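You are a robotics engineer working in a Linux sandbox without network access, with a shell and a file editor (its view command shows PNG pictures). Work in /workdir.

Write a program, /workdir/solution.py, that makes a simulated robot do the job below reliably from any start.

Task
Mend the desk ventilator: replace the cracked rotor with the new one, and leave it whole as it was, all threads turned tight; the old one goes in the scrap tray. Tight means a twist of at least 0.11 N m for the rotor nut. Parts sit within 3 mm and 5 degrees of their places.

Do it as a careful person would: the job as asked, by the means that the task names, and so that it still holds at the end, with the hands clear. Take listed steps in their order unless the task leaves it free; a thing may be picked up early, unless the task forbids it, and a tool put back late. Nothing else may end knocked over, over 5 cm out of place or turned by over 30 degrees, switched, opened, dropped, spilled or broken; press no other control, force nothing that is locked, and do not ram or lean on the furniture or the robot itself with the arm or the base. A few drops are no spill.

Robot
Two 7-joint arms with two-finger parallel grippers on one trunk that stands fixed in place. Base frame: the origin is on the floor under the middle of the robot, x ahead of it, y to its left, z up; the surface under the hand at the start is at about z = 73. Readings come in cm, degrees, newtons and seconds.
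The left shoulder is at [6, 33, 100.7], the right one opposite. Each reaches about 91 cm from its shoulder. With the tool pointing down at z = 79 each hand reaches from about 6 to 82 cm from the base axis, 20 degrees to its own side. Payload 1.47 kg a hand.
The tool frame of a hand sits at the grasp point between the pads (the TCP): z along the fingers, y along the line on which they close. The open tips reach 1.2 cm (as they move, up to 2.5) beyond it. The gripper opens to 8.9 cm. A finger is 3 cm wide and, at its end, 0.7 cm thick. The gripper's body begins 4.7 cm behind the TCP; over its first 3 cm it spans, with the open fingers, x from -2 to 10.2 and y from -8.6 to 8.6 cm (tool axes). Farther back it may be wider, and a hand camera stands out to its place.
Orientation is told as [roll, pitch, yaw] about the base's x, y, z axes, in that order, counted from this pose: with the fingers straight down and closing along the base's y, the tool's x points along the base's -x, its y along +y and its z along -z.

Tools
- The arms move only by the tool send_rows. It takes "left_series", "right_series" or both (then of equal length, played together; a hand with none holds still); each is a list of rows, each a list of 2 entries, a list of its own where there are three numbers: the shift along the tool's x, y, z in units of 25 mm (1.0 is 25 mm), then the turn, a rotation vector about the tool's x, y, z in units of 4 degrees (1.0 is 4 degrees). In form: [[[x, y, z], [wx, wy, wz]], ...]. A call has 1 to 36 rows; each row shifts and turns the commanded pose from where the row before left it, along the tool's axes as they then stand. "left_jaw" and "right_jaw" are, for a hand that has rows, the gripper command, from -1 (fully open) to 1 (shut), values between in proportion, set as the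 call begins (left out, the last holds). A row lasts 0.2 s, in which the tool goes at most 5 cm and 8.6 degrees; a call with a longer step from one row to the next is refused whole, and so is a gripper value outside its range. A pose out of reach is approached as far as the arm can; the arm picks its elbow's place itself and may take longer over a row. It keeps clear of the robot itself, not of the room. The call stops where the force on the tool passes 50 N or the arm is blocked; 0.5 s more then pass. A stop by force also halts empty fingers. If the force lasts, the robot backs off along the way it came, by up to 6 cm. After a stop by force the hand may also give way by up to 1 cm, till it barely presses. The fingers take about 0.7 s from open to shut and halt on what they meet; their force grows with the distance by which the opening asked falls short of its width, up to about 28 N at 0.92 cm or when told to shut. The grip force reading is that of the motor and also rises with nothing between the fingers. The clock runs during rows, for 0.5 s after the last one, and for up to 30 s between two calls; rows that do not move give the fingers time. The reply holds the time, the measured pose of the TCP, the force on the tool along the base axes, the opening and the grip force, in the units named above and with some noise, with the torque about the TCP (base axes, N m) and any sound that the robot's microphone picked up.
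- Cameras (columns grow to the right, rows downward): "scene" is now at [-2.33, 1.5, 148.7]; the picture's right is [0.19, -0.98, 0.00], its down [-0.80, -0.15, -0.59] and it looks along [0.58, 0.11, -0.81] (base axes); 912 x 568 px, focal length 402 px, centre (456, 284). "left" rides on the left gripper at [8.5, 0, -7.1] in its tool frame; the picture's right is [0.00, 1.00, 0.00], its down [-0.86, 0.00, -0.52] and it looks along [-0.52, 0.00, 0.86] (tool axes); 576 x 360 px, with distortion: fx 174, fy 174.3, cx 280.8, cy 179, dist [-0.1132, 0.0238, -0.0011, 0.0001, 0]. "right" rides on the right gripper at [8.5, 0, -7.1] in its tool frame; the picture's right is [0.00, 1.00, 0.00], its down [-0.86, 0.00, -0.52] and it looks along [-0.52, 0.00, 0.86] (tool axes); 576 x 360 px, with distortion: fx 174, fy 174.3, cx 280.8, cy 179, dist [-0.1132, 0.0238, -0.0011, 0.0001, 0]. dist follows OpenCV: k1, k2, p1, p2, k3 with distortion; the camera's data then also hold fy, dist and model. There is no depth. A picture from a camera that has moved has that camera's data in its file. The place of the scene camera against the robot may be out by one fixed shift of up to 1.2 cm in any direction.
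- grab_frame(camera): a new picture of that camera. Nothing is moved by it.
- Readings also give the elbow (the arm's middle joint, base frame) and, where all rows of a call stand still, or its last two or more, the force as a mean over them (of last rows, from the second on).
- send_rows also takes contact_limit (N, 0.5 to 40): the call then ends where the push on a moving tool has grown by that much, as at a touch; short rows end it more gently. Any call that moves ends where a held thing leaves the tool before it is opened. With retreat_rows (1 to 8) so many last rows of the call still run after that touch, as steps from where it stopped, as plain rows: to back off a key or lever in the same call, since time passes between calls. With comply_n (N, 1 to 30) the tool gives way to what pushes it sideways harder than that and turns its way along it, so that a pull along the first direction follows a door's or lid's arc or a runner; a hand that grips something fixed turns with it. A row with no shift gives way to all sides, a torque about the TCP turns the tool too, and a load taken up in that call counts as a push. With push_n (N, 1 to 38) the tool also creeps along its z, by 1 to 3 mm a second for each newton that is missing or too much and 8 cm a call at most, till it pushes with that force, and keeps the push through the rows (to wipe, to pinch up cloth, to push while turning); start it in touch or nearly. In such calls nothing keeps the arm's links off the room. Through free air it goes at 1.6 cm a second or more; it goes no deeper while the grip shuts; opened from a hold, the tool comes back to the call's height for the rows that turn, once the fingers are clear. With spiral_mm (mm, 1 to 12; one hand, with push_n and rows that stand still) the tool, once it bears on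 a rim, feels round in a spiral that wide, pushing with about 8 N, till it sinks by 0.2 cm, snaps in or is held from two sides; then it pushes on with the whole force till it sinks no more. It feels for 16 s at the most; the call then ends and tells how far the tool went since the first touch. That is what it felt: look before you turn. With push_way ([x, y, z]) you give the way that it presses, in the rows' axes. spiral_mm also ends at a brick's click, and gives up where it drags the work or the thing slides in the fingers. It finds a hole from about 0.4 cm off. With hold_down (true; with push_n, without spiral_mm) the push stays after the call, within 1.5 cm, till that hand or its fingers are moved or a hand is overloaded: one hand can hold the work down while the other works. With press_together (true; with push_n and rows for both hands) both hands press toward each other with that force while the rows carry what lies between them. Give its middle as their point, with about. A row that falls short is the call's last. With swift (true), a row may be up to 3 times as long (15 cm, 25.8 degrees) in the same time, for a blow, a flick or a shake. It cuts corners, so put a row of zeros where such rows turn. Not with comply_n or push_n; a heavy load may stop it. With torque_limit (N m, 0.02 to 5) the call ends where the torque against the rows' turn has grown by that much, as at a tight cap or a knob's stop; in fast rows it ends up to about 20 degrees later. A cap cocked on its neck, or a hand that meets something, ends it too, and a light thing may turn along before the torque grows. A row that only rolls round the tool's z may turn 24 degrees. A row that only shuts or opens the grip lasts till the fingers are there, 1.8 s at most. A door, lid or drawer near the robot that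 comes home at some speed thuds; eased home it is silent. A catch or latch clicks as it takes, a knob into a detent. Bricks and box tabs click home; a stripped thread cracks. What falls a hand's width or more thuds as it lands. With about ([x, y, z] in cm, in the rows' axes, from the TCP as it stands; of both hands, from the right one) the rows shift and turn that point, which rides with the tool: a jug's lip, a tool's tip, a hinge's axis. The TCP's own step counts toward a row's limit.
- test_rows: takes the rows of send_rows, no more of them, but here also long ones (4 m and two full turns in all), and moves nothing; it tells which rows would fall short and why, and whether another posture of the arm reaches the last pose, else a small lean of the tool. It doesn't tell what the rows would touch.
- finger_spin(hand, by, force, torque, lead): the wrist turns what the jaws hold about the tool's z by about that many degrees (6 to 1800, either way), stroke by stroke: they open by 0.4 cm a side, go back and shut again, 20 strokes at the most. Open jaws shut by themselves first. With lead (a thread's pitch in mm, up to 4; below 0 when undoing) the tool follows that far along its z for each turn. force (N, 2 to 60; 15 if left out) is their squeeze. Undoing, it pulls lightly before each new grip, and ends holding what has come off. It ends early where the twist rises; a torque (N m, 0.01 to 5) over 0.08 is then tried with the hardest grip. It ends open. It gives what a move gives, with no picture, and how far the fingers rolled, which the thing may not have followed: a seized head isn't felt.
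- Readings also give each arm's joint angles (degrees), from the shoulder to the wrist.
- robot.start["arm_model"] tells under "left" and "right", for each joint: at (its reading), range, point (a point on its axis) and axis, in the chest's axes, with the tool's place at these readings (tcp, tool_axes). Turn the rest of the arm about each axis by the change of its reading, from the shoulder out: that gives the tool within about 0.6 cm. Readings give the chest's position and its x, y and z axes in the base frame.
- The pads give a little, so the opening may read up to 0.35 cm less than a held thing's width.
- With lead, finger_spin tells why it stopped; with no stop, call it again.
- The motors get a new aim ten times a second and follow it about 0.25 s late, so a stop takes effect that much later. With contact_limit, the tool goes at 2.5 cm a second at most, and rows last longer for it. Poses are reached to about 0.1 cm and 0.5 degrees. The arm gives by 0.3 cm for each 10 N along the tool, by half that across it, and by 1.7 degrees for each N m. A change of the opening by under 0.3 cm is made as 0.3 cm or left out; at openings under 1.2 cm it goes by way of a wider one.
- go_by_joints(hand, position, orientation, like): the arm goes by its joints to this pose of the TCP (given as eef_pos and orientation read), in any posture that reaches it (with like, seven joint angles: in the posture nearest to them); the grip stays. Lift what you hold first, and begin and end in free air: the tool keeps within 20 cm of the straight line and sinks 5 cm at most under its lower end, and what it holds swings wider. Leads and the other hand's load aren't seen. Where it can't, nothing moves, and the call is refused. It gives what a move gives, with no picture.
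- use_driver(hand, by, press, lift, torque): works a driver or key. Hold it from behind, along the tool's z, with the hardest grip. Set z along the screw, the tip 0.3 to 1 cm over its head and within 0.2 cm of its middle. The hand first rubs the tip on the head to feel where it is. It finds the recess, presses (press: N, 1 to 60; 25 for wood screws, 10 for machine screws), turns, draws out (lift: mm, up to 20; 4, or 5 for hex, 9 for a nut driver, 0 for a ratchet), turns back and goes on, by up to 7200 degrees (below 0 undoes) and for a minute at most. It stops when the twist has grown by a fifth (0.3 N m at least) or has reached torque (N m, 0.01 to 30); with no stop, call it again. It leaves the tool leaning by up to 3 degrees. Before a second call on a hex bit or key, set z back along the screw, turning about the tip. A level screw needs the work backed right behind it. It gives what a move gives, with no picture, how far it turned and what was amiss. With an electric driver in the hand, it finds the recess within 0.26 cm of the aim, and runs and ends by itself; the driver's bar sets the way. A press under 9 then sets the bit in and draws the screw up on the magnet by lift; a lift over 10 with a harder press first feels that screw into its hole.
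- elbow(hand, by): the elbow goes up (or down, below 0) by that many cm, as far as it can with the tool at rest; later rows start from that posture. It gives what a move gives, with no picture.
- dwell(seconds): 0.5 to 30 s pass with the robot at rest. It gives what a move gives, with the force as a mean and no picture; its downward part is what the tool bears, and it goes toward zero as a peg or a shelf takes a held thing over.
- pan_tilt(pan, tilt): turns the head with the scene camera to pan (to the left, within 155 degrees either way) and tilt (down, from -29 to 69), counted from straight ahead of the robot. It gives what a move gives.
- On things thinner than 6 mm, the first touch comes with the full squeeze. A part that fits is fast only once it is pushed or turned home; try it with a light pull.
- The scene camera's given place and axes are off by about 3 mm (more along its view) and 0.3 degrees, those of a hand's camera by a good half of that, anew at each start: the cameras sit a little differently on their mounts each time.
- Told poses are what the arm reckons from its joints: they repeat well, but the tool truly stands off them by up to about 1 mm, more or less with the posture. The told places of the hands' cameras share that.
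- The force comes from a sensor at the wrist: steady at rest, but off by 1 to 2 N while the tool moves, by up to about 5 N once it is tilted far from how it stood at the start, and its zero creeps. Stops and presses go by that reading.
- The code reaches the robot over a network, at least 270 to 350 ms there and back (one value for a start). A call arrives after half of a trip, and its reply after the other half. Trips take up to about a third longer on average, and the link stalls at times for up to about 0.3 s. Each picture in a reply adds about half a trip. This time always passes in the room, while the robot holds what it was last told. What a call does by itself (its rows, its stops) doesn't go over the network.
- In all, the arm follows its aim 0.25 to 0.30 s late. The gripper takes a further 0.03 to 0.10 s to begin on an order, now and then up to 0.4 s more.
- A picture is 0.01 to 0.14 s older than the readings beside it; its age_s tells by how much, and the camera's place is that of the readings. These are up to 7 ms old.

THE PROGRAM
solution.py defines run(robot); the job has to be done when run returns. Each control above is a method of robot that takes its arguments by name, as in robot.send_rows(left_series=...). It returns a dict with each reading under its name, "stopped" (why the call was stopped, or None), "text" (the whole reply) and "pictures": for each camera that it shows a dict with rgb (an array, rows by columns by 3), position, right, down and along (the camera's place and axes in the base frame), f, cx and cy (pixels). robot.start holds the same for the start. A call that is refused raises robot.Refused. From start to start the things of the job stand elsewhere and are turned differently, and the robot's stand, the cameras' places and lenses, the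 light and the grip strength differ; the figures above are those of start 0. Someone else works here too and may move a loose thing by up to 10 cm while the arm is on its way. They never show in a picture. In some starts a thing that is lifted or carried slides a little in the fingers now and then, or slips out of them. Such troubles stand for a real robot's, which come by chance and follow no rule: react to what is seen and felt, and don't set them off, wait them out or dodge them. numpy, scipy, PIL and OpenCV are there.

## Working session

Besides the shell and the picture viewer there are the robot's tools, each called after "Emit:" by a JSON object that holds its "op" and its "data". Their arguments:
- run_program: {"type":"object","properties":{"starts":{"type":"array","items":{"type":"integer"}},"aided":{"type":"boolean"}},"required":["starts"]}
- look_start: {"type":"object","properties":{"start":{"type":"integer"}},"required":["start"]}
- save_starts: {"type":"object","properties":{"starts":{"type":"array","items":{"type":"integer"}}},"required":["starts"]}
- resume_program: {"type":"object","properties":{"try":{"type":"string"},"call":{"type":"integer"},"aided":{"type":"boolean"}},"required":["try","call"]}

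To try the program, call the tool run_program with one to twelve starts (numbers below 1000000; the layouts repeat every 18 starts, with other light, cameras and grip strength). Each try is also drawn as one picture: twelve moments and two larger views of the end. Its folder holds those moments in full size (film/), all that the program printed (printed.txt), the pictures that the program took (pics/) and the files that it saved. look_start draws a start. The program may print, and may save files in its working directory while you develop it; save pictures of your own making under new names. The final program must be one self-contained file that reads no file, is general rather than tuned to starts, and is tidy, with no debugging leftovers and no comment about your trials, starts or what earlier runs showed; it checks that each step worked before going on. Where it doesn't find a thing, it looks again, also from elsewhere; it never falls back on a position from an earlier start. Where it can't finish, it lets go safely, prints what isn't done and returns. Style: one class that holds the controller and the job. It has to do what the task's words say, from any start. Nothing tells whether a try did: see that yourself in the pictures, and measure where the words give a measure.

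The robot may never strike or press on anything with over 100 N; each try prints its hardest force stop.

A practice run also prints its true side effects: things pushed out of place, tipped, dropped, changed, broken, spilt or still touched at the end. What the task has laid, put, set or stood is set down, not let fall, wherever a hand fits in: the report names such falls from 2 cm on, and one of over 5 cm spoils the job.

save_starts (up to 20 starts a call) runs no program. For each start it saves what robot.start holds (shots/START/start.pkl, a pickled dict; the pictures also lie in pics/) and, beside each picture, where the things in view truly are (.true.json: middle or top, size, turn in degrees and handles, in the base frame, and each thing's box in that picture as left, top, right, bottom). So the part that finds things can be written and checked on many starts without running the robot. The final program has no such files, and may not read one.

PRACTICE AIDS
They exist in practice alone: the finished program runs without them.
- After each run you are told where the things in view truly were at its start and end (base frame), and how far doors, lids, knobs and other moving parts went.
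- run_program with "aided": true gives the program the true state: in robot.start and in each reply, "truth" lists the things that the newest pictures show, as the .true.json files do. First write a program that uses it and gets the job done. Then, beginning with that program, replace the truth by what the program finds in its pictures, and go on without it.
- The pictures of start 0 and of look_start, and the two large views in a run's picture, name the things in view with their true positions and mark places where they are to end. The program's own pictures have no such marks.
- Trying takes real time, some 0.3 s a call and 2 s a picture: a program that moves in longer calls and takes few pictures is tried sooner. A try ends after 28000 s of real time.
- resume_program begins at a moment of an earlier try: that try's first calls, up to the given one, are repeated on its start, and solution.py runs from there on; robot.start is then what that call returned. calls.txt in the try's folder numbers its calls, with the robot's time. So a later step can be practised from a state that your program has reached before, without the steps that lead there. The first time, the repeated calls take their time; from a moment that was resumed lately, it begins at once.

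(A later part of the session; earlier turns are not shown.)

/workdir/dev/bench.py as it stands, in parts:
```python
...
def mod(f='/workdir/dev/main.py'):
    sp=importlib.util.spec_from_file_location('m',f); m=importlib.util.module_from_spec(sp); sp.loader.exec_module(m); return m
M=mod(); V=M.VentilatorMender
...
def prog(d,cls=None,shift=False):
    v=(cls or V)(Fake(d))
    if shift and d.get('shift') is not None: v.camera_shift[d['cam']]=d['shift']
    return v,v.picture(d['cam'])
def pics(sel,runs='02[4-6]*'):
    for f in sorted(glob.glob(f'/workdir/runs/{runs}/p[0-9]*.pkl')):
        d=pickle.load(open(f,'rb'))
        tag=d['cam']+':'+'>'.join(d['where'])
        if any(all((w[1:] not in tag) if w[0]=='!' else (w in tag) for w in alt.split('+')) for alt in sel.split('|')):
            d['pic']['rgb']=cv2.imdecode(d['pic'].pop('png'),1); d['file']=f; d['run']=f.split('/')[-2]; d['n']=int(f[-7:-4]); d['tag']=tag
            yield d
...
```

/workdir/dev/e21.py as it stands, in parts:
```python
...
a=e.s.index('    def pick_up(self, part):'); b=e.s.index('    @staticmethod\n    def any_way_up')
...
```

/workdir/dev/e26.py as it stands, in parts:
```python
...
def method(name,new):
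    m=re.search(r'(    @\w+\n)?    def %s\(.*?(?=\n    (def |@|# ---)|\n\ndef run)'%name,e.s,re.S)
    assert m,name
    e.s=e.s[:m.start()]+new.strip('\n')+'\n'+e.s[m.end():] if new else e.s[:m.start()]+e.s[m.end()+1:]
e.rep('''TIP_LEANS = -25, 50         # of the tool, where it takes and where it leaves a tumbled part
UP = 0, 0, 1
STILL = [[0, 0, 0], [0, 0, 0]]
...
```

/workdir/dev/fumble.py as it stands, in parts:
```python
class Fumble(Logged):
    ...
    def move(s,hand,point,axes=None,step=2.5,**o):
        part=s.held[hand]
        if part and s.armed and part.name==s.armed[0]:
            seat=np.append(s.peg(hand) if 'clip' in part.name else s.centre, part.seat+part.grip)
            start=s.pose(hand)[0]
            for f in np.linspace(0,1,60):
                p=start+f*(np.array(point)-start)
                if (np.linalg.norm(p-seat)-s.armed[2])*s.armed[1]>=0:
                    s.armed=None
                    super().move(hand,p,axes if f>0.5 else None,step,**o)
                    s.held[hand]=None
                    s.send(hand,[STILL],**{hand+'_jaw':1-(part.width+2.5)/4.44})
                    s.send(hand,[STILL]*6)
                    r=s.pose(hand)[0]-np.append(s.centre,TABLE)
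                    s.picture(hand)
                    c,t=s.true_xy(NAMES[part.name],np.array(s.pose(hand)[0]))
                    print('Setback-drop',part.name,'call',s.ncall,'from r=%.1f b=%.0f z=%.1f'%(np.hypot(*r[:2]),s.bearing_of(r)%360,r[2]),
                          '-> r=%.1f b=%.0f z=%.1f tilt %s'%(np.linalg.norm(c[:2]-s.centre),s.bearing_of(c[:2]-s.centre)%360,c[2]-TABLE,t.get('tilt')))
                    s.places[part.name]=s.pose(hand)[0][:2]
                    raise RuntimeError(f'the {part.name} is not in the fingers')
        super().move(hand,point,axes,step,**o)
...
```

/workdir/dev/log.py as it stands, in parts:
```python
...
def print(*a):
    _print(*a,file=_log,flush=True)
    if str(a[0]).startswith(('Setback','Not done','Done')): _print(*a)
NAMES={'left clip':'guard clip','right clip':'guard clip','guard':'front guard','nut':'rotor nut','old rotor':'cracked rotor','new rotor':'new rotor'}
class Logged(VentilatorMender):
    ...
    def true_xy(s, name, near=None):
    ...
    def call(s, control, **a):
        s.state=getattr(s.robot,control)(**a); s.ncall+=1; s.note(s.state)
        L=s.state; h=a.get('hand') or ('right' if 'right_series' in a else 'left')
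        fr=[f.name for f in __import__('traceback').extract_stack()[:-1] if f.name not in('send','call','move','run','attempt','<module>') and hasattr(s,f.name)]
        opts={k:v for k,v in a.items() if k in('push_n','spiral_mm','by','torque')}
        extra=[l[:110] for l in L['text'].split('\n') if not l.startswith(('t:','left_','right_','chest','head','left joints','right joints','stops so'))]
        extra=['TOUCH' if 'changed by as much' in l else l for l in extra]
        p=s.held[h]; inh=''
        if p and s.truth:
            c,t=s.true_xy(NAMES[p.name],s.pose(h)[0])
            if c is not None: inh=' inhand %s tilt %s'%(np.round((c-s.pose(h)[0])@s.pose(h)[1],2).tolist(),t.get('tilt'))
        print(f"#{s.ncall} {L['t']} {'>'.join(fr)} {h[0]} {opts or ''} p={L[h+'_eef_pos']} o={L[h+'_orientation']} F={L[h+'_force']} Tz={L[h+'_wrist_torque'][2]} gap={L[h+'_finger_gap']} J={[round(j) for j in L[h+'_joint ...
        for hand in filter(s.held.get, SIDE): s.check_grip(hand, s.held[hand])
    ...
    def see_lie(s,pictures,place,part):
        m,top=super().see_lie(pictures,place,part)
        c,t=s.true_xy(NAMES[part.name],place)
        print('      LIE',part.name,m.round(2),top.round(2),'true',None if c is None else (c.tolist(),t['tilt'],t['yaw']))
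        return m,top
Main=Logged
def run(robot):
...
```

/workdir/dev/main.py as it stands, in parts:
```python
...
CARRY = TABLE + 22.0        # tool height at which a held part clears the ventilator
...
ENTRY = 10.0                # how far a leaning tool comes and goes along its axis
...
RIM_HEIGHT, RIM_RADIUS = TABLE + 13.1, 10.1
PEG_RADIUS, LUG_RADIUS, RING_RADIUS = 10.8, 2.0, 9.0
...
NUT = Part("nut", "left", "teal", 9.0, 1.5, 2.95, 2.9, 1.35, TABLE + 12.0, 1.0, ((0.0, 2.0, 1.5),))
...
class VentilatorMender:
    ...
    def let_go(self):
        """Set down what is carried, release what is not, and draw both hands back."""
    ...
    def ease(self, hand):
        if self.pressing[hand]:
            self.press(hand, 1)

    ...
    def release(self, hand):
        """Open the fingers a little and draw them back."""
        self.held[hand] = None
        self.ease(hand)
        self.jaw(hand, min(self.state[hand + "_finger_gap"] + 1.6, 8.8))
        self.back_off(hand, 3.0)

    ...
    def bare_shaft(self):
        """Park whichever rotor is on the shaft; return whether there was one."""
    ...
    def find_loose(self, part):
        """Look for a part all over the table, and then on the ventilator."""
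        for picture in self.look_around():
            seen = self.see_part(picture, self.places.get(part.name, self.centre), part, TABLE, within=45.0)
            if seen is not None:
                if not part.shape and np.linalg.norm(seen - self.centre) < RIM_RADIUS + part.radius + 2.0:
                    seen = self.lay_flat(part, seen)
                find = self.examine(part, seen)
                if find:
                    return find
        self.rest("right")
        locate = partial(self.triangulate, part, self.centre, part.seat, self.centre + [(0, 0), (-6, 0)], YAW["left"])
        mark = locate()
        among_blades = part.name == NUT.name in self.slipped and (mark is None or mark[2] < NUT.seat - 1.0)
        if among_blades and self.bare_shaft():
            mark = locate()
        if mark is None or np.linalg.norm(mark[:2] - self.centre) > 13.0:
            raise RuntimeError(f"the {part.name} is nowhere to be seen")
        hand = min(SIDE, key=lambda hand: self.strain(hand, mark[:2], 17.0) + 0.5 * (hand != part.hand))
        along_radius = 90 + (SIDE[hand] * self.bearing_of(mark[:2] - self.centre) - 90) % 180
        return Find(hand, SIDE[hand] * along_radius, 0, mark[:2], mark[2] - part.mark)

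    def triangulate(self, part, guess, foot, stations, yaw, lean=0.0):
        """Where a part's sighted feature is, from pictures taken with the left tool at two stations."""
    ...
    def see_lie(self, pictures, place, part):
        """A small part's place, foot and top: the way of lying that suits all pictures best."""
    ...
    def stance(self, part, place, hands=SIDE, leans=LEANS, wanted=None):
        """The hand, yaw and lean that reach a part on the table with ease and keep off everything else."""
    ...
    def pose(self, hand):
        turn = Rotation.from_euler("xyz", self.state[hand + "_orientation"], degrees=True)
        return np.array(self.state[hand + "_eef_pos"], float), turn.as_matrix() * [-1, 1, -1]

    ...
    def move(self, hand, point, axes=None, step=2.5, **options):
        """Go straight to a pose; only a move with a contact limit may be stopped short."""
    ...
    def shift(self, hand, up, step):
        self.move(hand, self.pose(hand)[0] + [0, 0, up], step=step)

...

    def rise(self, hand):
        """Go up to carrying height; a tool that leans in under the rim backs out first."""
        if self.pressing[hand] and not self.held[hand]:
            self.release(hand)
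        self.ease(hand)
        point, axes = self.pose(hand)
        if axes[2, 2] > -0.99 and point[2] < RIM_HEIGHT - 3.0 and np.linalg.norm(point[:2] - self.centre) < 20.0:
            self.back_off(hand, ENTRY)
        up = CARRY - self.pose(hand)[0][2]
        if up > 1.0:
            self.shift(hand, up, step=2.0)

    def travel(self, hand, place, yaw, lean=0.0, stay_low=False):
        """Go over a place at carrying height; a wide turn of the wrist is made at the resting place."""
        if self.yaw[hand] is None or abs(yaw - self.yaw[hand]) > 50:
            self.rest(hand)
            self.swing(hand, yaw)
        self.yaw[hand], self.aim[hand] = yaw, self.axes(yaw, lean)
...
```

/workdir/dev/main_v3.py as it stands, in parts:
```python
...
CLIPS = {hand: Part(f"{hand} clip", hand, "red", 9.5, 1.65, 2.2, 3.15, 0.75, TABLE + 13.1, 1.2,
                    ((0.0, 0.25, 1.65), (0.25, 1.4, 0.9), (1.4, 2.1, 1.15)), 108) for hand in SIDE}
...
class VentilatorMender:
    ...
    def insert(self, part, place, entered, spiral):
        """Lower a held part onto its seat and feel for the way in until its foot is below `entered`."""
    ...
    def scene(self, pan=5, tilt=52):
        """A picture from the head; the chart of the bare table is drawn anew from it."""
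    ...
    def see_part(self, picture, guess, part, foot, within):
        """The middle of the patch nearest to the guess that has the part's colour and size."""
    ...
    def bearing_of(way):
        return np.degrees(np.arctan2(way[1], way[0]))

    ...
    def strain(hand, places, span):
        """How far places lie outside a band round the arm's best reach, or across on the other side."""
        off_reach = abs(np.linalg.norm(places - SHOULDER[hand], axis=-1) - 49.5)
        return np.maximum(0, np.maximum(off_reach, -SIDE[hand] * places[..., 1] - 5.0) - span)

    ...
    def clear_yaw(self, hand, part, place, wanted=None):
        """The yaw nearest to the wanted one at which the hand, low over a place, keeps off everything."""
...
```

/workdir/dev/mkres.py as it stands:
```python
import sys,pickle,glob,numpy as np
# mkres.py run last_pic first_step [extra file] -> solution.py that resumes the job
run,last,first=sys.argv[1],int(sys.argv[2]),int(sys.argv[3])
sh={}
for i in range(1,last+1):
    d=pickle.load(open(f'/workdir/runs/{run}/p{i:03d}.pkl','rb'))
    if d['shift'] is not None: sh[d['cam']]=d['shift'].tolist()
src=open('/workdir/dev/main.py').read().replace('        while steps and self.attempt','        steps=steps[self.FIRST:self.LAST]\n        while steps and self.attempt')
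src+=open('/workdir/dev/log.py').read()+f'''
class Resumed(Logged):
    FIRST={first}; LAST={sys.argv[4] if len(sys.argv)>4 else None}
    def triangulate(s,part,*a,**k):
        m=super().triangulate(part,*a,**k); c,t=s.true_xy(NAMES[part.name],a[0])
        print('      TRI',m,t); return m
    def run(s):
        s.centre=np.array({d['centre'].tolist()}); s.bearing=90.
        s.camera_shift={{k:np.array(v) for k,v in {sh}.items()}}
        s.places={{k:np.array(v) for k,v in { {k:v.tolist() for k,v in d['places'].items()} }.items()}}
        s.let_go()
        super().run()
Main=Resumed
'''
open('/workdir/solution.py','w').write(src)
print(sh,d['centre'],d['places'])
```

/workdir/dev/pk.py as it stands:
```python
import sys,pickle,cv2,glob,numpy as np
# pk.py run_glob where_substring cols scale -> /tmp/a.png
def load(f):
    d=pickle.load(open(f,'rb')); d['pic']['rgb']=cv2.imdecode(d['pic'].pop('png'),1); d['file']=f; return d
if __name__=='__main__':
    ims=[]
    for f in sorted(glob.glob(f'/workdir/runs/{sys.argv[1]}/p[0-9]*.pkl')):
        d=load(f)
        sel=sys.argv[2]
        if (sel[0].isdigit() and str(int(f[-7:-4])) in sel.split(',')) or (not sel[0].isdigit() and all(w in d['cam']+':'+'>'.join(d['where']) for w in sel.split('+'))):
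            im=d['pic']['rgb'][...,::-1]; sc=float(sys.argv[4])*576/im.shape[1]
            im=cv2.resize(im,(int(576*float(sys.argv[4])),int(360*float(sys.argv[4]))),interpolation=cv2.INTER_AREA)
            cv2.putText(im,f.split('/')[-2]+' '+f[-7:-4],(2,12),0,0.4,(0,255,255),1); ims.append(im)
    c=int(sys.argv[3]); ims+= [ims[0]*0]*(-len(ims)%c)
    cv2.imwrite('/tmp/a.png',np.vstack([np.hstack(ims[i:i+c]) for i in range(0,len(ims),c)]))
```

```bash
cd /workdir; cat > dev/t9.py <<'E'
import sys,time; sys.path.insert(0,'/workdir/dev')
import numpy as np
from bench import *
np.set_printoptions(precision=1,suppress=True)
O=mod('/workdir/dev/main_v3.py')
def setup(d,cls):
    v,p=prog(d,cls); v.centre=d['centre']; v.places=d['places']; v.bearing=90.; v.head=(5,52); v.scene(); return v,p
PARTS={'take_clip_off':None}
seen=set()
for d in pics('scene+find_loose+look_around','03[37]*'):
    w=d['where'][0]
    names={'fit_new_rotor':['NEW_ROTOR'],'fit_nut':['NUT'],'unscrew_nut':['NUT'],'fit_guard':['GUARD'],'take_guard_off':['GUARD']}.get(w,['left','right'])
    v,p=setup(d,V); o,_=setup(d,O.VentilatorMender)
    for n in names:
        part=M.CLIPS.get(n) or getattr(M,n); op=O.CLIPS.get(n) or getattr(O,n)
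        pl=v.see_part(p,v.places.get(part.name,v.centre),part,M.TABLE,45.)
        if pl is None: continue
        key=(d['run'],n,tuple(np.round(pl/3)))
        if key in seen: continue
        seen.add(key)
        t=time.time(); st=v.stance(part,pl); t=time.time()-t
        h=min(M.SIDE,key=lambda h:o.strain(h,pl,17.)+.5*(h!=op.hand)); old=(h,o.clear_yaw(h,op,pl),0)
        r=pl-v.centre
        print(d['run'],d['n'],part.name,pl,'r=%.1f b=%.0f'%(np.linalg.norm(r),v.bearing_of(r)%360),st,'' if st==old else f'OLD {old}','%.2f'%t)
E
python3 dev/t9.py > /tmp/t9.txt; grep -c . /tmp/t9.txt; grep OLD /tmp/t9.txt
```

```text
111
033_start18 19 guard [ 52.3 -10.9] r=11.2 b=234 ('left', 225, 35) OLD ('left', 60, 0) 0.04
033_start19 29 nut [39.9 24.9] r=33.1 b=126 ('left', 210, 0) OLD ('left', 225, 0) 0.05
033_start19 40 left clip [37.9 -1.9] r=21.2 b=180 ('left', 255, 0) OLD ('left', 240, 0) 0.05
033_start20 28 nut [37.9 11.2] r=24.7 b=148 ('left', 240, 0) OLD ('left', 270, 0) 0.05
033_start20 41 left clip [38.   3.6] r=21.5 b=165 ('left', 255, 0) OLD ('left', 285, 0) 0.04
033_start21 28 nut [37.4 12. ] r=25.4 b=147 ('left', 240, 0) OLD ('left', 270, 0) 0.05
033_start21 38 left clip [38.  4.] r=21.4 b=164 ('left', 255, 0) OLD ('left', 285, 0) 0.05
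033_start22 24 new rotor [47.9 33.7] r=32.5 b=110 ('left', 210, 0) OLD ('left', 195, 0) 0.04
033_start22 28 new rotor [52.8 27.5] r=25.2 b=104 ('left', 270, 0) OLD ('left', 255, 0) 0.04
033_start22 45 left clip [37.4  8.5] r=21.9 b=167 ('left', 255, 0) OLD ('left', 270, 0) 0.05
033_start24 19 guard [55.7 -5.7] r=12.0 b=227 ('right', -285, -25) OLD ('left', 45, 0) 0.04
033_start26 39 guard [41.2 -8.6] r=18.9 b=200 ('left', 255, 0) OLD ('left', 0, 0) 0.04
033_start26 50 left clip [37.6  3. ] r=21.8 b=166 ('left', 255, 0) OLD ('left', 270, 0) 0.05
033_start27 23 new rotor [55.2 28.2] r=30.5 b=97 ('left', 210, 0) OLD ('left', 195, 0) 0.04
033_start27 28 nut [38.3 11.4] r=24.7 b=147 ('left', 225, 0) OLD ('left', 270, 0) 0.05
033_start27 38 left clip [38.2  3.9] r=21.6 b=164 ('left', 255, 0) OLD ('left', 270, 0) 0.05
033_start34 30 nut [30.9  3.9] r=28.5 b=168 ('left', 225, 0) OLD ('left', 240, 0) 0.04
033_start34 40 left clip [38.2  3.7] r=21.2 b=164 ('left', 255, 0) OLD ('left', 285, 0) 0.05
033_start35 29 nut [37.8 11. ] r=24.7 b=148 ('left', 225, 0) OLD ('left', 270, 0) 0.05
033_start35 39 left clip [37.8  3.7] r=21.7 b=165 ('left', 255, 0) OLD ('left', 270, 0) 0.05
037_start1 34 nut [49.1  7.1] r=13.2 b=138 ('left', 270, -35) OLD ('left', 300, 0) 0.05
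037_start10 13 left clip [38.6  4.3] r=21.1 b=163 ('left', 255, 0) OLD ('left', 285, 0) 0.05
037_start2 21 guard [50.8 -7.7] r=9.8 b=216 ('left', 30, -35) OLD ('left', 30, 0) 0.04
037_start2 59 left clip [37.9  4.7] r=21.6 b=162 ('left', 255, 0) OLD ('left', 270, 0) 0.05
037_start2 87 left clip [64.1 11.9] r=15.0 b=67 ('left', 300, -35) OLD ('left', 255, 0) 0.05
037_start4 14 left clip [52.4 10.5] r=9.9 b=131 ('left', 300, -45) OLD ('left', 300, 0) 0.05
037_start4 14 right clip [52.4 10.5] r=9.9 b=132 ('left', 300, -45) OLD ('right', -45, 0) 0.05
037_start5 17 left clip [37.9  3.6] r=21.6 b=165 ('left', 255, 0) OLD ('left', 270, 0) 0.05
037_start5 17 right clip [ 62.2 -18.5] r=16.8 b=282 ('right', -300, -15) OLD ('right', -285, 0) 0.05
037_start5 36 nut [37.9 11. ] r=24.6 b=148 ('left', 225, 0) OLD ('left', 270, 0) 0.05
037_start5 45 guard [ 45.6 -11.8] r=16.5 b=217 ('left', 270, 15) OLD ('left', 15, 0) 0.04
037_start5 60 left clip [53.1  6.5] r=10.5 b=126 ('left', 285, -45) OLD ('left', 300, 0) 0.05
037_start6 33 nut [39.4 16.6] r=28.4 b=150 ('left', 255, 0) OLD ('left', 270, 0) 0.04
037_start8 33 new rotor [39.3 23.1] r=31.9 b=129 ('left', 270, 0) OLD ('left', 240, 0) 0.04
037_start8 52 left clip [38.4  4.7] r=21.4 b=162 ('left', 255, 0) OLD ('left', 285, 0) 0.05
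037_start8 57 left clip [43.7  5.6] r=16.8 b=153 ('left', 285, 0) OLD ('left', 0, 0) 0.05
037_start8 62 left clip [ 40.  -18.4] r=25.0 b=221 ('left', 240, 0) OLD ('left', 255, 0) 0.05
037_start8 80 left clip [37.8  4.5] r=21.9 b=163 ('left', 255, 0) OLD ('left', 270, 0) 0.05
037_start9 14 left clip [46.4 35.9] r=39.8 b=108 ('left', 330, 0) OLD ('left', 30, 0) 0.05
037_start9 14 right clip [46.5 35.9] r=39.8 b=108 ('left', 330, 0) OLD ('left', 30, 0) 0.05
037_start9 19 left clip [ 40.  -19.8] r=26.0 b=223 ('left', 240, 0) OLD ('left', 255, 0) 0.05
037_start9 52 new rotor [54.8 28.3] r=30.5 b=98 ('left', 210, 0) OLD ('left', 195, 0) 0.04
037_start9 57 new rotor [46.4 10.1] r=17.4 b=136 ('left', 270, 0) OLD ('left', 285, 0) 0.04
037_start9 64 nut [37.9 11.2] r=24.8 b=148 ('left', 225, 0) OLD ('left', 270, 0) 0.05
037_start9 85 guard [ 37.2 -17.9] r=24.1 b=217 ('left', 240, 0) OLD ('left', 255, 0) 0.04
```

```bash
cd /workdir; cat > dev/ed.py <<'E'
import re
class Ed:
    def __init__(s,f='/workdir/dev/main.py'): s.f=f; s.s=open(f).read()
    def rep(s,a,b):
        assert s.s.count(a)==1,(s.s.count(a),a); s.s=s.s.replace(a,b)
    def method(s,name,new):
        m=re.search(r'(    @\w+\n)?    def %s\(.*?(?=\n    (def |@|# ---)|\n\ndef run)'%name,s.s,re.S)
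        assert m,name
        s.s=s.s[:m.start()]+new.strip('\n')+'\n'+s.s[m.end():] if new else s.s[:m.start()]+s.s[m.end()+1:]
    def save(s): compile(s.s,s.f,'exec'); open(s.f,'w').write(s.s)
E
cat > /tmp/e.py <<'E'
import sys; sys.path.insert(0,'/workdir/dev')
from ed import Ed
e=Ed()
e.method('rise','''
    def rise(self, hand):
        """Go up to carrying height; what reaches in under the ventilator's rim is drawn out first."""
        if self.pressing[hand] and not self.held[hand]:
            self.release(hand)
        self.ease(hand)
        point, axes = self.pose(hand)
        if point[2] < RIM_HEIGHT - 2.5:
            out = point[:2] - self.centre
            reach = max(ENTRY * np.linalg.norm(axes[:2, 2]), self.held[hand].radius if self.held[hand] else 0)
            lack = (PEG_RADIUS + LUG_RADIUS + reach) / np.linalg.norm(out) - 1
            if lack > 0:
                self.move(hand, point + np.append(lack * out, 4.0), step=1.0)
        up = CARRY - self.pose(hand)[0][2]
        if up > 1.0:
            self.shift(hand, up, step=2.0)
''')
e.rep('''        among_blades = part.name == NUT.name in self.slipped and (mark is None or mark[2] < NUT.seat - 1.0)
        if among_blades and self.bare_shaft():
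''','''        among_blades = part.name == NUT.name and (mark is None or mark[2] < NUT.seat - 1.0)
        if among_blades and part.name in self.slipped and self.bare_shaft():
''')
e.save()
e=Ed('/workdir/dev/log.py')
e.rep('''        m,top=super().see_lie(pictures,place,part)''','''        m,foot,top=super().see_lie(pictures,place,part)''')
e.rep('''        return m,top
''','''        return m,foot,top
    def see_face(s,pictures,place,part):
        r=super().see_face(pictures,place,part); c,t=s.true_xy(NAMES[part.name],place)
        print('      FACE',part.name,r,'true',None if c is None else (c.tolist(),t.get('tilt'))); return r
    def see_mark(s,pictures,guess,part,foot):
        m=super().see_mark(pictures,guess,part,foot); c,t=s.true_xy(NAMES[part.name],guess)
        print('      MARK',part.name,None if m is None else m.round(2),'true',None if c is None else (c.tolist(),t.get('tilt'))); return m
    def find_loose(s,part):
        f=super().find_loose(part); c,t=s.true_xy(NAMES[part.name],f.place)
        print('      FIND',part.name,f.hand,round(f.yaw),f.lean,f.place.round(2),round(f.foot,2),np.round(f.top,1),'true',None if c is None else (c.tolist(),t.get('tilt'))); return f
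''')
e.rep('''J={[round(j) for j in L[h+'_joint angles']]}{inh}''','''J={[round(j) for j in L[h+'_joint angles']]} E={round(L[h+'_elbow'][1])}{inh}''')
e.save()
e=Ed('/workdir/dev/fumble.py')
e.rep('''s.places[part.name]=s.pose(hand)[0][:2]''','''s.places[part.name]=s.pose(hand)[0][:2]; s.slipped.add(part.name)''')
e.save()
e=Ed('/workdir/dev/mkres.py')
e.rep('''    def triangulate(s,part,*a,**k):
        m=super().triangulate(part,*a,**k); c,t=s.true_xy(NAMES[part.name],a[0])
        print('      TRI',m,t); return m
''','')
e.rep('''        s.let_go()
''','''        s.slipped={{[None,'left clip','right clip','guard','nut','old rotor','new rotor','nut','guard','left clip','right clip'][s.FIRST]}}
        s.let_go()
''')
e.rep('''s.bearing=90.''','''s.bearing=None''')
e.save()
E
python3 /tmp/e.py; sed -i 's/s.bearing=None/s.bearing=90./' dev/mkres.py; grep -n "Setback-drop" runs/037_start4/log.txt runs/037_start0/log.txt runs/037_start5/log.txt runs/037_start6/log.txt runs/037_start1/log.txt runs/037_start13/log.txt -B3 | grep "PIC\|drop" | cut -c1-150; python3 dev/mkres.py 037_start4 11 1 2
```

```text
runs/037_start4/log.txt-62-#59 PIC 11 left take_clip_off>put_aside>park>travel>move
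runs/037_start4/log.txt:64:Setback-drop left clip call 59 from r=13.1 b=140 z=22.0 -> r=10.2 b=130 z=1.3 tilt 110
runs/037_start0/log.txt-62-#59 PIC 11 left take_clip_off>put_aside>park>travel>move
runs/037_start0/log.txt:64:Setback-drop left clip call 59 from r=9.3 b=110 z=21.9 -> r=18.4 b=28 z=1.3 tilt 110
runs/037_start5/log.txt-96-#91 PIC 14 right take_clip_off>put_aside>park>travel>move
runs/037_start5/log.txt:98:Setback-drop right clip call 91 from r=12.0 b=263 z=22.1 -> r=16.3 b=282 z=1.0 tilt 0
runs/037_start5/log.txt-301-#280 PIC 43 left fit_guard>insert>travel>move
runs/037_start5/log.txt:303:Setback-drop guard call 280 from r=17.2 b=207 z=22.0 -> r=17.6 b=206 z=8.6 tilt 46
runs/037_start5/log.txt-385-#353 PIC 56 left fit_clip>insert>settle>approach>move
runs/037_start5/log.txt:387:Setback-drop left clip call 353 from r=10.9 b=91 z=21.0 -> r=10.8 b=124 z=1.0 tilt 0
runs/037_start6/log.txt-54-#52 PIC 9 left take_clip_off>take>rise>shift>move
runs/037_start6/log.txt:55:Setback-drop left clip call 52 from r=10.9 b=90 z=22.0 -> r=10.8 b=91 z=14.3 tilt 0
runs/037_start6/log.txt-170-#159 PIC 20 left unscrew_nut>take>rise>shift>move
runs/037_start6/log.txt:172:Setback-drop nut call 159 from r=0.0 b=140 z=19.7 -> r=0.1 b=265 z=13.6 tilt 0
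runs/037_start6/log.txt-345-#318 PIC 47 left fit_clip>travel>move
runs/037_start6/log.txt:347:Setback-drop left clip call 318 from r=19.1 b=159 z=22.0 -> r=8.7 b=58 z=1.3 tilt 108
runs/037_start1/log.txt-220-#207 PIC 32 left fit_nut>insert>travel>move
runs/037_start1/log.txt:222:Setback-drop nut call 207 from r=15.2 b=126 z=22.0 -> r=13.0 b=136 z=1.0 tilt 0
runs/037_start13/log.txt-139-#131 PIC 18 left unscrew_nut>take>rise>shift>move
runs/037_start13/log.txt:141:Setback-drop nut call 131 from r=0.0 b=16 z=21.2 -> r=0.1 b=346 z=13.6 tilt 0
runs/037_start13/log.txt-268-#248 PIC 38 left fit_nut>insert>travel>move
runs/037_start13/log.txt:270:Setback-drop nut call 248 from r=3.0 b=146 z=22.0 -> r=7.7 b=127 z=11.5 tilt 97
{'left': [-0.13294951298589547, 0.04658897827149648, 0.0], 'right': [0.0, 0.0, 0.0]} [59.00668138  3.03365177] {'left clip': array([49.14, 11.5 ])}
```

Emit:
{"op": "resume_program", "data": {"try": "037_start4", "call": 59, "aided": true}}

```text
start 4: the program ran to its end; ended at 565 s after 184 calls; force stops 0; side effects: none; picture: runs/040_start4/film.png
truly, at the start (base frame, cm): new rotor middle [49.2, 34.8, 74.4], turned -109.0 degrees; front guard middle [59.0, 3.0, 87.9], turned -90.0 degrees; rotor nut middle [59.0, 3.0, 86.0], turned -90.0 degrees; guard clip middle [59.0, 13.8, 87.2], turned -90.0 degrees; guard clip middle [59.0, -7.8, 87.2], turned -90.0 degrees; cracked rotor middle [59.0, 2.4, 83.6], turned -90.0 degrees; scrap top [75.0, 29.5, 73.4], turned -77.0 degrees; herring can middle [53.7, -21.3, 77.8], turned -56.0 degrees; tomato paste can middle [53.7, -29.6, 77.8], turned -73.0 degrees; desk ventilator middle [59.0, 3.0, 80.1], turned -90.0 degrees; tomato paste can middle [62.0, -21.3, 77.8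], turned -100.0 degrees; tomato paste can middle [62.0, -29.6, 77.8], turned -88.0 degrees; card tray middle [62.0, -25.5, 74.7], turned -90.0 degrees
truly, at the end (base frame, cm): new rotor middle [49.2, 34.8, 74.4], turned -109.0 degrees; front guard middle [59.0, 3.0, 87.9], turned -89.0 degrees; rotor nut middle [58.9, 3.1, 86.0], turned -89.0 degrees; guard clip middle [38.1, 8.9, 74.0], turned -102.0 degrees; guard clip middle [59.1, -7.7, 87.2], turned -89.0 degrees; cracked rotor middle [59.0, 2.4, 83.6], turned -89.0 degrees; scrap top [75.0, 29.5, 73.4], turned -77.0 degrees; tomato paste can middle [53.7, -29.6, 77.8], turned -73.0 degrees; divider middle [64.0, -43.3, 78.2], turned -90.0 degrees; divider middle [64.0, -40.5, 78.2], turned -90.0 degrees; divider middle [64.0, -37.7, 78.2], turned -90.0 degrees; tomato paste can middle [62.0, -29.6, 77.8], turned -88.0 degrees; herring can middle [53.7, -21.3, 77.8], turned -56.0 degrees; desk ventilator middle [58.9, 3.1, 80.1], turned -89.0 degrees; divider block middle [64.0, -40.5, 74.2], turned 0.0 degrees; tomato paste can middle [62.0, -21.3, 77.8], turned -100.0 degrees
Done.
```

```bash
cd /workdir; cat runs/040_start4/log.txt | sed 's/take_clip_off>//; s/put_aside>pick_up>//' | cut -c1-260 | sed -n 1,110p
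```

```text
#1 143.9 let_go>rest>swing l  p=[44.03,21.98,104.04] o=[0.1,0.0,-90.0] F=[0.1,0.0,0.1] Tz=0.0 gap=4.72 J=[14,-16,2,122,1,75,106] E=34 
#2 147.0 survey>measure>travel l  p=[59.02,2.99,97.04] o=[-0.1,0.1,-90.0] F=[-0.1,-0.4,0.5] Tz=0.0 gap=4.72 J=[23,28,9,79,-4,74,122] E=25 
#3 149.0 survey>measure>jaw l  p=[58.99,3.06,97.0] o=[-0.1,0.1,-90.0] F=[0.0,-0.4,0.5] Tz=0.0 gap=6.03 J=[23,28,9,79,-4,73,122] E=25 
#4 151.1 survey>measure>approach l  p=[58.97,3.05,94.37] o=[-0.2,0.1,-90.0] F=[0.2,-0.3,0.2] Tz=0.0 gap=6.03 J=[23,29,9,82,-5,70,122] E=25 
#5 PIC 1 left survey>measure
      CLIP [52.5, 10.9, 74.3] 110
      CLIP [59.1, -7.7, 87.2] 0
#6 154.8 rest l  p=[43.93,22.04,103.84] o=[0.3,-0.2,-90.0] F=[0.2,-0.5,0.0] Tz=0.0 gap=6.03 J=[13,-17,3,122,1,74,105] E=34 
#7 156.0 hold_ventilator>jaw r  p=[43.87,-41.94,103.93] o=[0.1,0.0,89.6] F=[0.2,0.1,0.3] Tz=0.0 gap=0.0 J=[-12,-17,-1,123,0,75,77] E=-32 
#8 160.8 hold_ventilator r  p=[58.18,2.28,98.75] o=[-24.7,-4.4,136.2] F=[-0.1,0.1,0.1] Tz=0.0 gap=0.0 J=[13,16,21,104,7,39,72] E=-28 
#9 162.1 hold_ventilator r  p=[58.36,2.19,94.15] o=[-24.8,-4.4,136.1] F=[0.0,0.2,0.5] Tz=0.01 gap=0.0 J=[13,19,20,107,7,32,71] E=-28 
#10 164.9 hold_ventilator>touch r  p=[58.42,2.2,92.98] o=[-24.7,-4.4,136.1] F=[-0.1,0.2,1.0] Tz=0.01 gap=0.0 J=[13,20,20,108,7,31,71] E=-28 ['TOUCH']
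#11 168.8 hold_ventilator>press r {'push_n': 30} p=[58.29,2.27,92.86] o=[-28.1,-0.7,135.8] F=[-2.7,1.2,29.7] Tz=-0.06 gap=0.0 J=[16,18,18,112,4,23,73] E=-28 
#12 171.2 sight>measure>travel l  p=[58.83,13.83,96.97] o=[0.0,0.0,-90.0] F=[0.0,-0.6,0.6] Tz=-0.01 gap=6.03 J=[15,18,6,94,-2,68,111] E=29 
#13 172.8 sight>measure>approach l  p=[58.78,13.91,95.09] o=[0.0,0.0,-90.0] F=[0.1,-0.4,0.4] Tz=0.0 gap=6.03 J=[15,18,5,96,-2,66,111] E=29 
#14 PIC 2 left sight>measure
#15 177.1 rest>rise>release>ease>press r {'push_n': 1} p=[58.03,2.05,92.91] o=[-26.8,-1.1,135.7] F=[-0.2,0.0,0.5] Tz=0.01 gap=0.0 J=[16,18,18,112,4,25,73] E=-28 
#16 178.6 rest>rise>release>jaw r  p=[58.05,2.06,93.19] o=[-27.0,-1.0,135.8] F=[-0.7,0.0,3.2] Tz=0.01 gap=1.6 J=[16,18,18,112,4,25,73] E=-28 
#17 179.9 rest>rise>release>back_off r  p=[57.06,1.05,95.65] o=[-26.9,-1.1,135.7] F=[0.1,0.1,0.1] Tz=0.0 gap=1.6 J=[14,13,19,113,6,28,72] E=-28 
#18 182.6 rest>swing r  p=[44.05,-41.91,103.98] o=[0.0,-0.1,90.1] F=[-0.1,0.1,0.2] Tz=0.0 gap=1.6 J=[-13,-17,0,122,0,75,77] E=-32 
#19 183.9 make_ready>find_loose>find_loose>look_around>scene l  p=[58.89,13.87,95.12] o=[0.0,0.0,-90.0] F=[0.1,-0.2,0.4] Tz=-0.01 gap=6.03 J=[15,18,5,96,-2,66,111] E=29 
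#20 PIC 3 scene make_ready>find_loose>find_loose>look_around>scene
#21 187.2 make_ready>find_loose>find_loose>examine>travel l  p=[48.86,16.71,95.1] o=[0.3,-44.9,-60.1] F=[0.6,-0.9,1.9] Tz=-0.01 gap=6.03 J=[11,-14,1,146,68,35,79] E=33 
#22 PIC 4 left make_ready>find_loose>find_loose>examine
      FIND left clip left 300 -45 [52.36 10.4 ] 73.0 [0 0 1] true ([52.5, 10.9, 74.3], 110)
#23 189.2 make_ready>fetch>travel l  p=[48.21,17.51,95.14] o=[-0.6,-45.0,-59.5] F=[0.4,-0.9,2.0] Tz=0.0 gap=6.03 J=[10,-16,0,147,67,36,79] E=34 
#24 194.8 make_ready>fetch>approach l  p=[48.21,17.51,83.27] o=[0.0,-45.3,-59.9] F=[0.6,-1.1,1.7] Tz=0.0 gap=6.03 J=[12,3,0,146,94,32,46] E=32 
#25 196.0 make_ready>fetch>grip>jaw l  p=[48.2,17.51,83.28] o=[0.0,-45.2,-59.9] F=[0.8,-1.0,1.8] Tz=-0.03 gap=5.24 J=[12,3,0,146,94,32,47] E=32 
#26 200.0 make_ready>fetch>grip>settle>approach l  p=[50.83,12.88,77.87] o=[0.3,-44.8,-60.3] F=[0.8,-0.8,1.9] Tz=-0.04 gap=5.24 J=[16,18,2,136,108,29,36] E=29 
#27 201.1 make_ready>fetch>grip>settle l  p=[50.95,12.9,78.02] o=[0.3,-44.8,-60.2] F=[0.6,-0.9,1.8] Tz=-0.01 gap=5.24 J=[16,18,2,136,108,29,36] E=29 
#28 202.8 make_ready>fetch>grip l  p=[51.71,11.33,76.19] o=[0.3,-44.8,-60.3] F=[0.6,-0.8,1.9] Tz=-0.01 gap=5.24 J=[17,22,3,132,112,28,33] E=28 
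#29 204.6 make_ready>fetch>grip>jaw l  p=[51.69,11.38,76.18] o=[0.3,-44.8,-60.2] F=[0.6,-0.7,1.9] Tz=-0.03 gap=3.32 J=[17,22,3,132,112,28,33] E=28 
#30 207.4 make_ready>fetch>take>rise l  p=[45.92,17.97,80.12] o=[0.3,-44.8,-60.2] F=[0.7,-1.0,1.7] Tz=-0.02 gap=3.32 J=[12,6,0,149,102,33,37] E=31 inhand [0.8,0.21,1.92] tilt 109 
#31 209.9 make_ready>fetch>take>rise>shift l  p=[45.94,18.09,95.02] o=[0.3,-44.8,-60.2] F=[0.7,-1.1,1.6] Tz=-0.01 gap=3.32 J=[9,-20,1,151,66,37,79] E=34 inhand [0.76,0.27,1.96] tilt 109 
#32 213.1 make_ready>fetch>park>free_place>rest l  p=[44.09,22.02,103.97] o=[-0.1,-0.3,-59.9] F=[0.1,-0.4,0.5] Tz=-0.01 gap=3.32 J=[-7,-17,20,122,6,75,131] E=31 inhand [0.78,0.23,1.87] tilt 138 
#33 PIC 5 scene make_ready>fetch>park>free_place>scene
      CLIP [43.9, 22.8, 102.1] 138
#34 216.6 make_ready>fetch>park>travel l  p=[37.96,9.05,97.08] o=[-0.1,0.0,-90.1] F=[0.3,-0.1,0.5] Tz=-0.01 gap=3.32 J=[4,-16,30,130,9,64,120] E=31 inhand [0.75,0.24,1.88] tilt 138 
#35 218.7 make_ready>fetch>park>set_down l  p=[37.96,8.99,84.23] o=[-0.1,0.0,-90.2] F=[0.3,-0.3,0.5] Tz=0.0 gap=3.32 J=[4,-2,33,142,2,40,126] E=30 inhand [0.81,0.24,1.93] tilt 138 
#36 222.1 make_ready>fetch>park>set_down l  p=[37.97,9.07,78.21] o=[-0.1,0.0,-90.1] F=[0.2,-0.4,0.5] Tz=0.0 gap=3.32 J=[5,9,31,143,-9,30,133] E=30 inhand [0.73,0.33,1.91] tilt 138 
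#37 225.3 make_ready>fetch>park>set_down>touch l  p=[38.03,9.0,76.31] o=[-0.1,0.0,-90.1] F=[0.3,-0.3,0.8] Tz=-0.01 gap=3.32 J=[6,12,29,143,-13,26,136] E=29 inhand [0.8,0.27,1.91] tilt 138 ['TOUCH']
#38 226.5 make_ready>fetch>park>set_down>release>jaw l  p=[37.98,9.04,76.3] o=[-0.1,0.0,-90.1] F=[0.3,-0.4,0.4] Tz=-0.01 gap=4.96 J=[6,12,29,143,-13,26,136] E=29 
#39 227.9 make_ready>fetch>park>set_down>release>back_off l  p=[37.95,9.09,79.31] o=[-0.1,0.0,-90.1] F=[0.1,-0.3,0.3] Tz=-0.01 gap=4.96 J=[5,6,32,143,-6,31,131] E=30 
#40 PIC 6 scene make_ready>find_loose>find_loose>look_around>scene
      CLIP [37.6, 11.0, 74.3] 110
#41 230.9 make_ready>find_loose>find_loose>examine>travel>rise>shift l  p=[37.99,8.97,95.06] o=[-0.1,0.0,-90.1] F=[0.2,-0.2,0.5] Tz=-0.01 gap=4.96 J=[5,-14,30,132,8,60,120] E=31 
#42 232.7 make_ready>find_loose>find_loose>examine>travel l  p=[41.48,4.05,94.97] o=[0.0,0.2,-60.1] F=[0.0,-0.3,0.5] Tz=-0.01 gap=4.96 J=[3,-1,36,121,1,60,159] E=30 
#43 234.0 make_ready>find_loose>find_loose>examine>jaw l  p=[41.51,4.08,94.96] o=[-0.1,0.2,-60.1] F=[0.2,-0.3,0.4] Tz=-0.01 gap=5.96 J=[3,-1,36,121,1,60,158] E=30 
#44 PIC 7 left make_ready>find_loose>find_loose>examine
#45 236.3 make_ready>find_loose>find_loose>examine>sight>measure>travel l  p=[37.34,11.05,94.99] o=[0.0,0.0,-60.0] F=[0.5,-0.5,0.3] Tz=-0.01 gap=5.96 J=[3,-18,30,136,10,60,146] E=31 
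#46 242.3 make_ready>find_loose>find_loose>examine>sight>measure>approach l  p=[37.33,11.01,82.0] o=[0.0,0.1,-60.1] F=[0.6,-0.1,0.5] Tz=0.0 gap=5.96 J=[1,-2,34,146,2,36,154] E=30 
#47 PIC 8 left make_ready>find_loose>find_loose>examine>sight>measure
      LIE left clip [37.37 11.2 ] [ 0.73 -0.61 -0.31] true ([37.6, 11.0, 74.3], 110, -136.0)
      FIND left clip left 300 0 [37.37 11.2 ] 73.0 [ 0.7 -0.6 -0.3] true ([37.6, 11.0, 74.3], 110)
#48 245.1 make_ready>move_tumbled>travel>rest>rise>shift l  p=[37.31,11.06,95.03] o=[0.0,0.0,-60.1] F=[0.0,-0.2,0.4] Tz=-0.01 gap=5.96 J=[3,-18,30,136,10,60,146] E=31 
#49 247.5 make_ready>move_tumbled>travel>rest l  p=[43.99,22.04,103.95] o=[0.0,0.0,-60.1] F=[0.2,-0.1,0.3] Tz=0.0 gap=5.96 J=[-5,-17,18,122,5,75,131] E=31 
#50 251.1 make_ready>move_tumbled>travel>swing l  p=[44.06,22.05,104.05] o=[-0.1,0.0,165.1] F=[0.2,-0.4,0.0] Tz=0.0 gap=5.96 J=[15,-16,1,121,0,75,1] E=34 
#51 253.2 make_ready>move_tumbled>travel l  p=[37.31,11.18,96.98] o=[0.1,-0.1,164.7] F=[0.3,0.3,0.4] Tz=-0.01 gap=5.96 J=[22,-17,12,134,4,63,16] E=33 
#52 254.5 make_ready>move_tumbled>grip>jaw l  p=[37.32,11.14,96.99] o=[0.2,0.0,164.6] F=[-0.1,-0.3,0.5] Tz=-0.01 gap=5.28 J=[22,-17,12,134,4,63,16] E=33 
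#53 262.9 make_ready>move_tumbled>grip>settle>approach l  p=[37.31,11.14,78.27] o=[-0.3,-0.2,165.1] F=[-0.1,-0.1,0.5] Tz=0.01 gap=5.28 J=[21,5,14,147,-3,29,22] E=29 
#54 263.9 make_ready>move_tumbled>grip>settle l  p=[37.4,11.24,78.41] o=[-0.3,-0.2,165.1] F=[0.3,-0.2,0.4] Tz=0.0 gap=5.28 J=[21,5,14,147,-3,29,22] E=29 
#55 266.0 make_ready>move_tumbled>grip l  p=[37.37,11.19,75.79] o=[-0.3,-0.3,165.1] F=[0.0,0.0,0.6] Tz=0.01 gap=5.28 J=[21,10,13,147,-6,24,24] E=28 
#56 267.4 make_ready>move_tumbled>grip>jaw l  p=[37.39,11.19,75.81] o=[-0.3,-0.2,165.1] F=[-0.1,0.2,0.5] Tz=0.01 gap=3.23 J=[21,10,13,147,-6,24,24] E=28 
#57 270.3 make_ready>move_tumbled>take>rise>shift l  p=[37.28,11.21,95.11] o=[-0.2,0.0,165.2] F=[0.1,-0.4,1.0] Tz=0.0 gap=3.23 J=[21,-16,13,136,4,60,17] E=33 inhand [0.2,0.27,1.51] tilt 109 
#58 273.2 make_ready>move_tumbled>park>free_place>rest l  p=[43.97,21.97,103.99] o=[-0.2,0.0,165.2] F=[0.2,-0.4,0.4] Tz=0.0 gap=3.23 J=[14,-16,2,122,0,75,1] E=34 inhand [0.22,0.33,1.49] tilt 109 
#59 PIC 9 scene make_ready>move_tumbled>park>free_place>scene
      CLIP [44.1, 21.6, 102.5] 109
      CLIP [59.1, -7.7, 87.2] 0
#60 276.2 make_ready>move_tumbled>park>travel>swing l  p=[43.95,21.99,103.96] o=[-0.1,-0.1,-120.0] F=[0.2,-0.3,0.5] Tz=0.0 gap=3.21 J=[12,-16,3,122,1,75,75] E=33 inhand [0.19,0.3,1.56] tilt 109 
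#61 280.5 make_ready>move_tumbled>park>travel l  p=[40.15,-19.52,97.01] o=[0.2,0.3,-120.0] F=[0.2,-0.3,0.3] Tz=0.0 gap=3.21 J=[43,33,20,72,-12,76,123] E=18 inhand [0.18,0.29,1.51] tilt 109 
#62 283.3 make_ready>move_tumbled>park>set_down l  p=[39.97,-19.48,84.01] o=[0.2,0.3,-120.0] F=[0.2,-0.4,0.4] Tz=0.0 gap=3.21 J=[43,39,18,85,-14,58,125] E=16 inhand [0.19,0.38,1.51] tilt 109 
#63 286.7 make_ready>move_tumbled>park>set_down l  p=[39.91,-19.48,77.9] o=[0.2,0.3,-120.0] F=[0.4,0.1,0.6] Tz=0.0 gap=3.21 J=[44,44,16,87,-15,51,126] E=15 inhand [0.17,0.34,1.5] tilt 109 
#64 290.1 make_ready>move_tumbled>park>set_down>touch l  p=[40.01,-19.52,75.8] o=[0.2,0.3,-120.0] F=[-0.1,-0.3,0.8] Tz=0.0 gap=3.21 J=[45,46,16,87,-16,49,126] E=15 inhand [0.2,0.32,1.5] tilt 109 ['TOUCH']
#65 292.0 make_ready>move_tumbled>park>set_down>release>jaw l  p=[39.99,-19.45,75.68] o=[0.2,0.3,-120.0] F=[0.2,-0.3,0.5] Tz=0.01 gap=4.76 J=[45,46,16,87,-16,49,126] E=15 
#66 293.7 make_ready>move_tumbled>park>set_down>release>back_off l  p=[39.92,-19.46,78.78] o=[0.2,0.3,-120.0] F=[0.1,-0.3,0.3] Tz=-0.01 gap=4.8 J=[45,43,16,87,-14,52,126] E=15 
#67 PIC 10 scene make_ready>find_loose>find_loose>look_around>scene
      CLIP [40.3, -19.4, 74.3] 110
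#68 296.8 make_ready>find_loose>find_loose>look_around>rest>rise>shift l  p=[39.96,-19.5,94.93] o=[0.2,0.3,-120.1] F=[0.4,-0.2,-0.1] Tz=0.0 gap=4.76 J=[45,33,18,76,-10,72,123] E=18 
#69 301.2 make_ready>find_loose>find_loose>look_around>rest l  p=[43.9,22.14,103.91] o=[0.1,-0.2,-119.9] F=[0.2,-0.1,0.2] Tz=0.01 gap=4.8 J=[17,-16,-1,122,0,74,76] E=34 
#70 302.9 make_ready>find_loose>find_loose>look_around>scene l  p=[43.91,22.1,103.89] o=[0.1,-0.2,-119.9] F=[0.2,-0.2,0.2] Tz=0.0 gap=4.76 J=[17,-16,-1,122,0,74,76] E=34 
#71 PIC 11 scene make_ready>find_loose>find_loose>look_around>scene
#72 307.7 make_ready>find_loose>find_loose>examine>travel r  p=[39.92,-11.9,96.95] o=[-0.1,0.0,90.1] F=[0.3,0.0,0.5] Tz=0.0 gap=1.6 J=[1,-15,28,130,8,63,115] E=-31 
#73 309.1 make_ready>find_loose>find_loose>examine>jaw r  p=[39.92,-11.89,97.04] o=[-0.1,0.0,90.0] F=[0.4,0.2,0.6] Tz=0.01 gap=6.01 J=[1,-15,28,130,8,63,115] E=-31 
#74 PIC 12 right make_ready>find_loose>find_loose>examine
#75 312.0 make_ready>find_loose>find_loose>examine>sight>measure>travel r  p=[40.28,-19.94,96.92] o=[0.0,0.0,90.1] F=[0.3,0.3,0.4] Tz=0.01 gap=6.01 J=[-2,-21,21,136,8,64,104] E=-31 
#76 318.9 make_ready>find_loose>find_loose>examine>sight>measure>approach r  p=[40.24,-19.96,81.95] o=[0.0,0.0,90.1] F=[0.1,0.3,0.7] Tz=0.02 gap=6.01 J=[-3,-5,24,149,3,35,108] E=-31 
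#77 PIC 13 right make_ready>find_loose>find_loose>examine>sight>measure
#78 320.6 make_ready>find_loose>find_loose>examine>sight>measure>approach r  p=[40.07,-19.17,82.09] o=[-0.1,0.0,90.1] F=[0.2,0.5,0.5] Tz=0.02 gap=6.01 J=[-3,-5,25,149,3,35,109] E=-31 
#79 PIC 14 right make_ready>find_loose>find_loose>examine>sight>measure
      LIE left clip [ 40.24 -19.7 ] [ 0.82  0.48 -0.31] true ([40.3, -19.4, 74.3], 110, -61.0)
      FIND left clip right -270 0 [ 40.24 -19.7 ] 73.0 [ 0.8  0.5 -0.3] true ([40.3, -19.4, 74.3], 110)
#80 323.4 make_ready>move_tumbled>travel>rest>rise>shift r  p=[40.11,-19.19,94.95] o=[0.1,0.1,90.0] F=[0.6,0.4,0.3] Tz=0.01 gap=6.01 J=[-1,-20,22,138,8,60,105] E=-31 
#81 326.2 make_ready>move_tumbled>travel>rest r  p=[43.98,-41.95,103.94] o=[0.2,0.1,90.0] F=[0.1,0.4,0.0] Tz=0.01 gap=6.01 J=[-14,-17,1,122,0,75,77] E=-32 
#82 329.6 make_ready>move_tumbled>travel>swing r  p=[44.05,-41.95,103.97] o=[0.1,-0.2,-150.2] F=[0.1,0.3,0.5] Tz=0.01 gap=6.01 J=[-12,-17,-1,122,0,75,-43] E=-32 
#83 333.3 make_ready>move_tumbled>travel r  p=[40.11,-19.75,97.15] o=[-0.3,0.3,-149.8] F=[0.1,0.2,0.1] Tz=0.01 gap=6.01 J=[1,-22,18,136,8,64,-16] E=-31 
#84 334.7 make_ready>move_tumbled>grip>jaw r  p=[40.11,-19.75,97.16] o=[-0.3,0.3,-149.8] F=[0.1,0.4,0.2] Tz=0.01 gap=5.28 J=[1,-22,18,136,8,64,-16] E=-31 
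#85 343.1 make_ready>move_tumbled>grip>settle>approach r  p=[40.11,-19.79,78.38] o=[0.2,0.0,-150.2] F=[0.1,0.4,0.5] Tz=0.02 gap=5.28 J=[0,2,21,150,-2,28,-7] E=-31 
#86 344.2 make_ready>move_tumbled>grip>settle r  p=[40.24,-19.72,78.44] o=[0.2,0.1,-150.2] F=[0.2,0.4,0.4] Tz=0.01 gap=5.28 J=[0,2,21,150,-2,28,-7] E=-31 
#87 346.2 make_ready>move_tumbled>grip r  p=[40.27,-19.69,75.89] o=[0.2,0.1,-150.2] F=[0.2,0.3,0.6] Tz=0.01 gap=5.28 J=[0,7,20,150,-7,23,-4] E=-31 
#88 348.1 make_ready>move_tumbled>grip>jaw r  p=[40.26,-19.7,75.91] o=[0.2,0.1,-150.2] F=[-0.1,0.4,0.7] Tz=0.01 gap=3.21 J=[0,7,20,150,-7,23,-4] E=-31 
#89 350.9 make_ready>move_tumbled>take>rise>shift r  p=[40.27,-19.75,95.03] o=[0.3,-0.2,-150.1] F=[0.4,0.9,0.1] Tz=0.0 gap=3.21 J=[-2,-20,21,138,8,61,-15] E=-31 inhand [0.19,-0.07,1.63] tilt 109 
#90 354.5 make_ready>move_tumbled>free_place>rest r  p=[43.96,-41.91,103.9] o=[0.2,-0.1,-150.2] F=[-0.2,0.6,0.5] Tz=0.01 gap=3.21 J=[-12,-17,0,123,0,74,-43] E=-32 inhand [0.23,-0.12,1.6] tilt 109 
#91 356.1 make_ready>move_tumbled>free_place>scene l  p=[43.91,22.1,103.89] o=[0.1,-0.2,-119.9] F=[0.4,-0.4,0.5] Tz=0.0 gap=4.76 J=[17,-16,-1,122,0,74,76] E=34 
#92 PIC 15 scene make_ready>move_tumbled>free_place>scene
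      CLIP [44.1, -41.7, 102.3] 109
#93 359.3 make_ready>move_tumbled>travel>swing r  p=[44.01,-41.97,103.98] o=[0.0,0.2,121.6] F=[0.1,0.3,0.5] Tz=0.02 gap=3.21 J=[-13,-17,0,123,0,74,45] E=-32 inhand [0.2,-0.09,1.58] tilt 109 
#94 363.0 make_ready>move_tumbled>travel r  p=[38.96,-20.04,97.17] o=[-0.2,-0.3,121.6] F=[0.3,0.2,0.3] Tz=0.01 gap=3.21 J=[-1,-24,20,138,9,65,72] E=-31 inhand [0.27,-0.12,1.57] tilt 109 
#95 365.1 make_ready>move_tumbled>set_down r  p=[39.02,-20.01,83.9] o=[-0.2,-0.3,121.6] F=[0.3,0.1,0.8] Tz=0.02 gap=3.21 J=[-2,-10,24,151,7,39,74] E=-31 inhand [0.26,-0.05,1.6] tilt 109 
#96 368.5 make_ready>move_tumbled>set_down r  p=[39.02,-20.02,77.89] o=[-0.2,-0.3,121.6] F=[0.5,0.5,0.5] Tz=0.01 gap=3.21 J=[-4,1,25,153,0,26,80] E=-31 inhand [0.26,-0.05,1.59] tilt 109 
#97 371.6 make_ready>move_tumbled>set_down>touch r  p=[39.0,-19.98,75.91] o=[-0.2,-0.3,121.6] F=[0.3,0.4,1.1] Tz=0.01 gap=3.21 J=[-3,6,24,153,-5,22,83] E=-31 inhand [0.3,-0.05,1.61] tilt 109 ['TOUCH']
```

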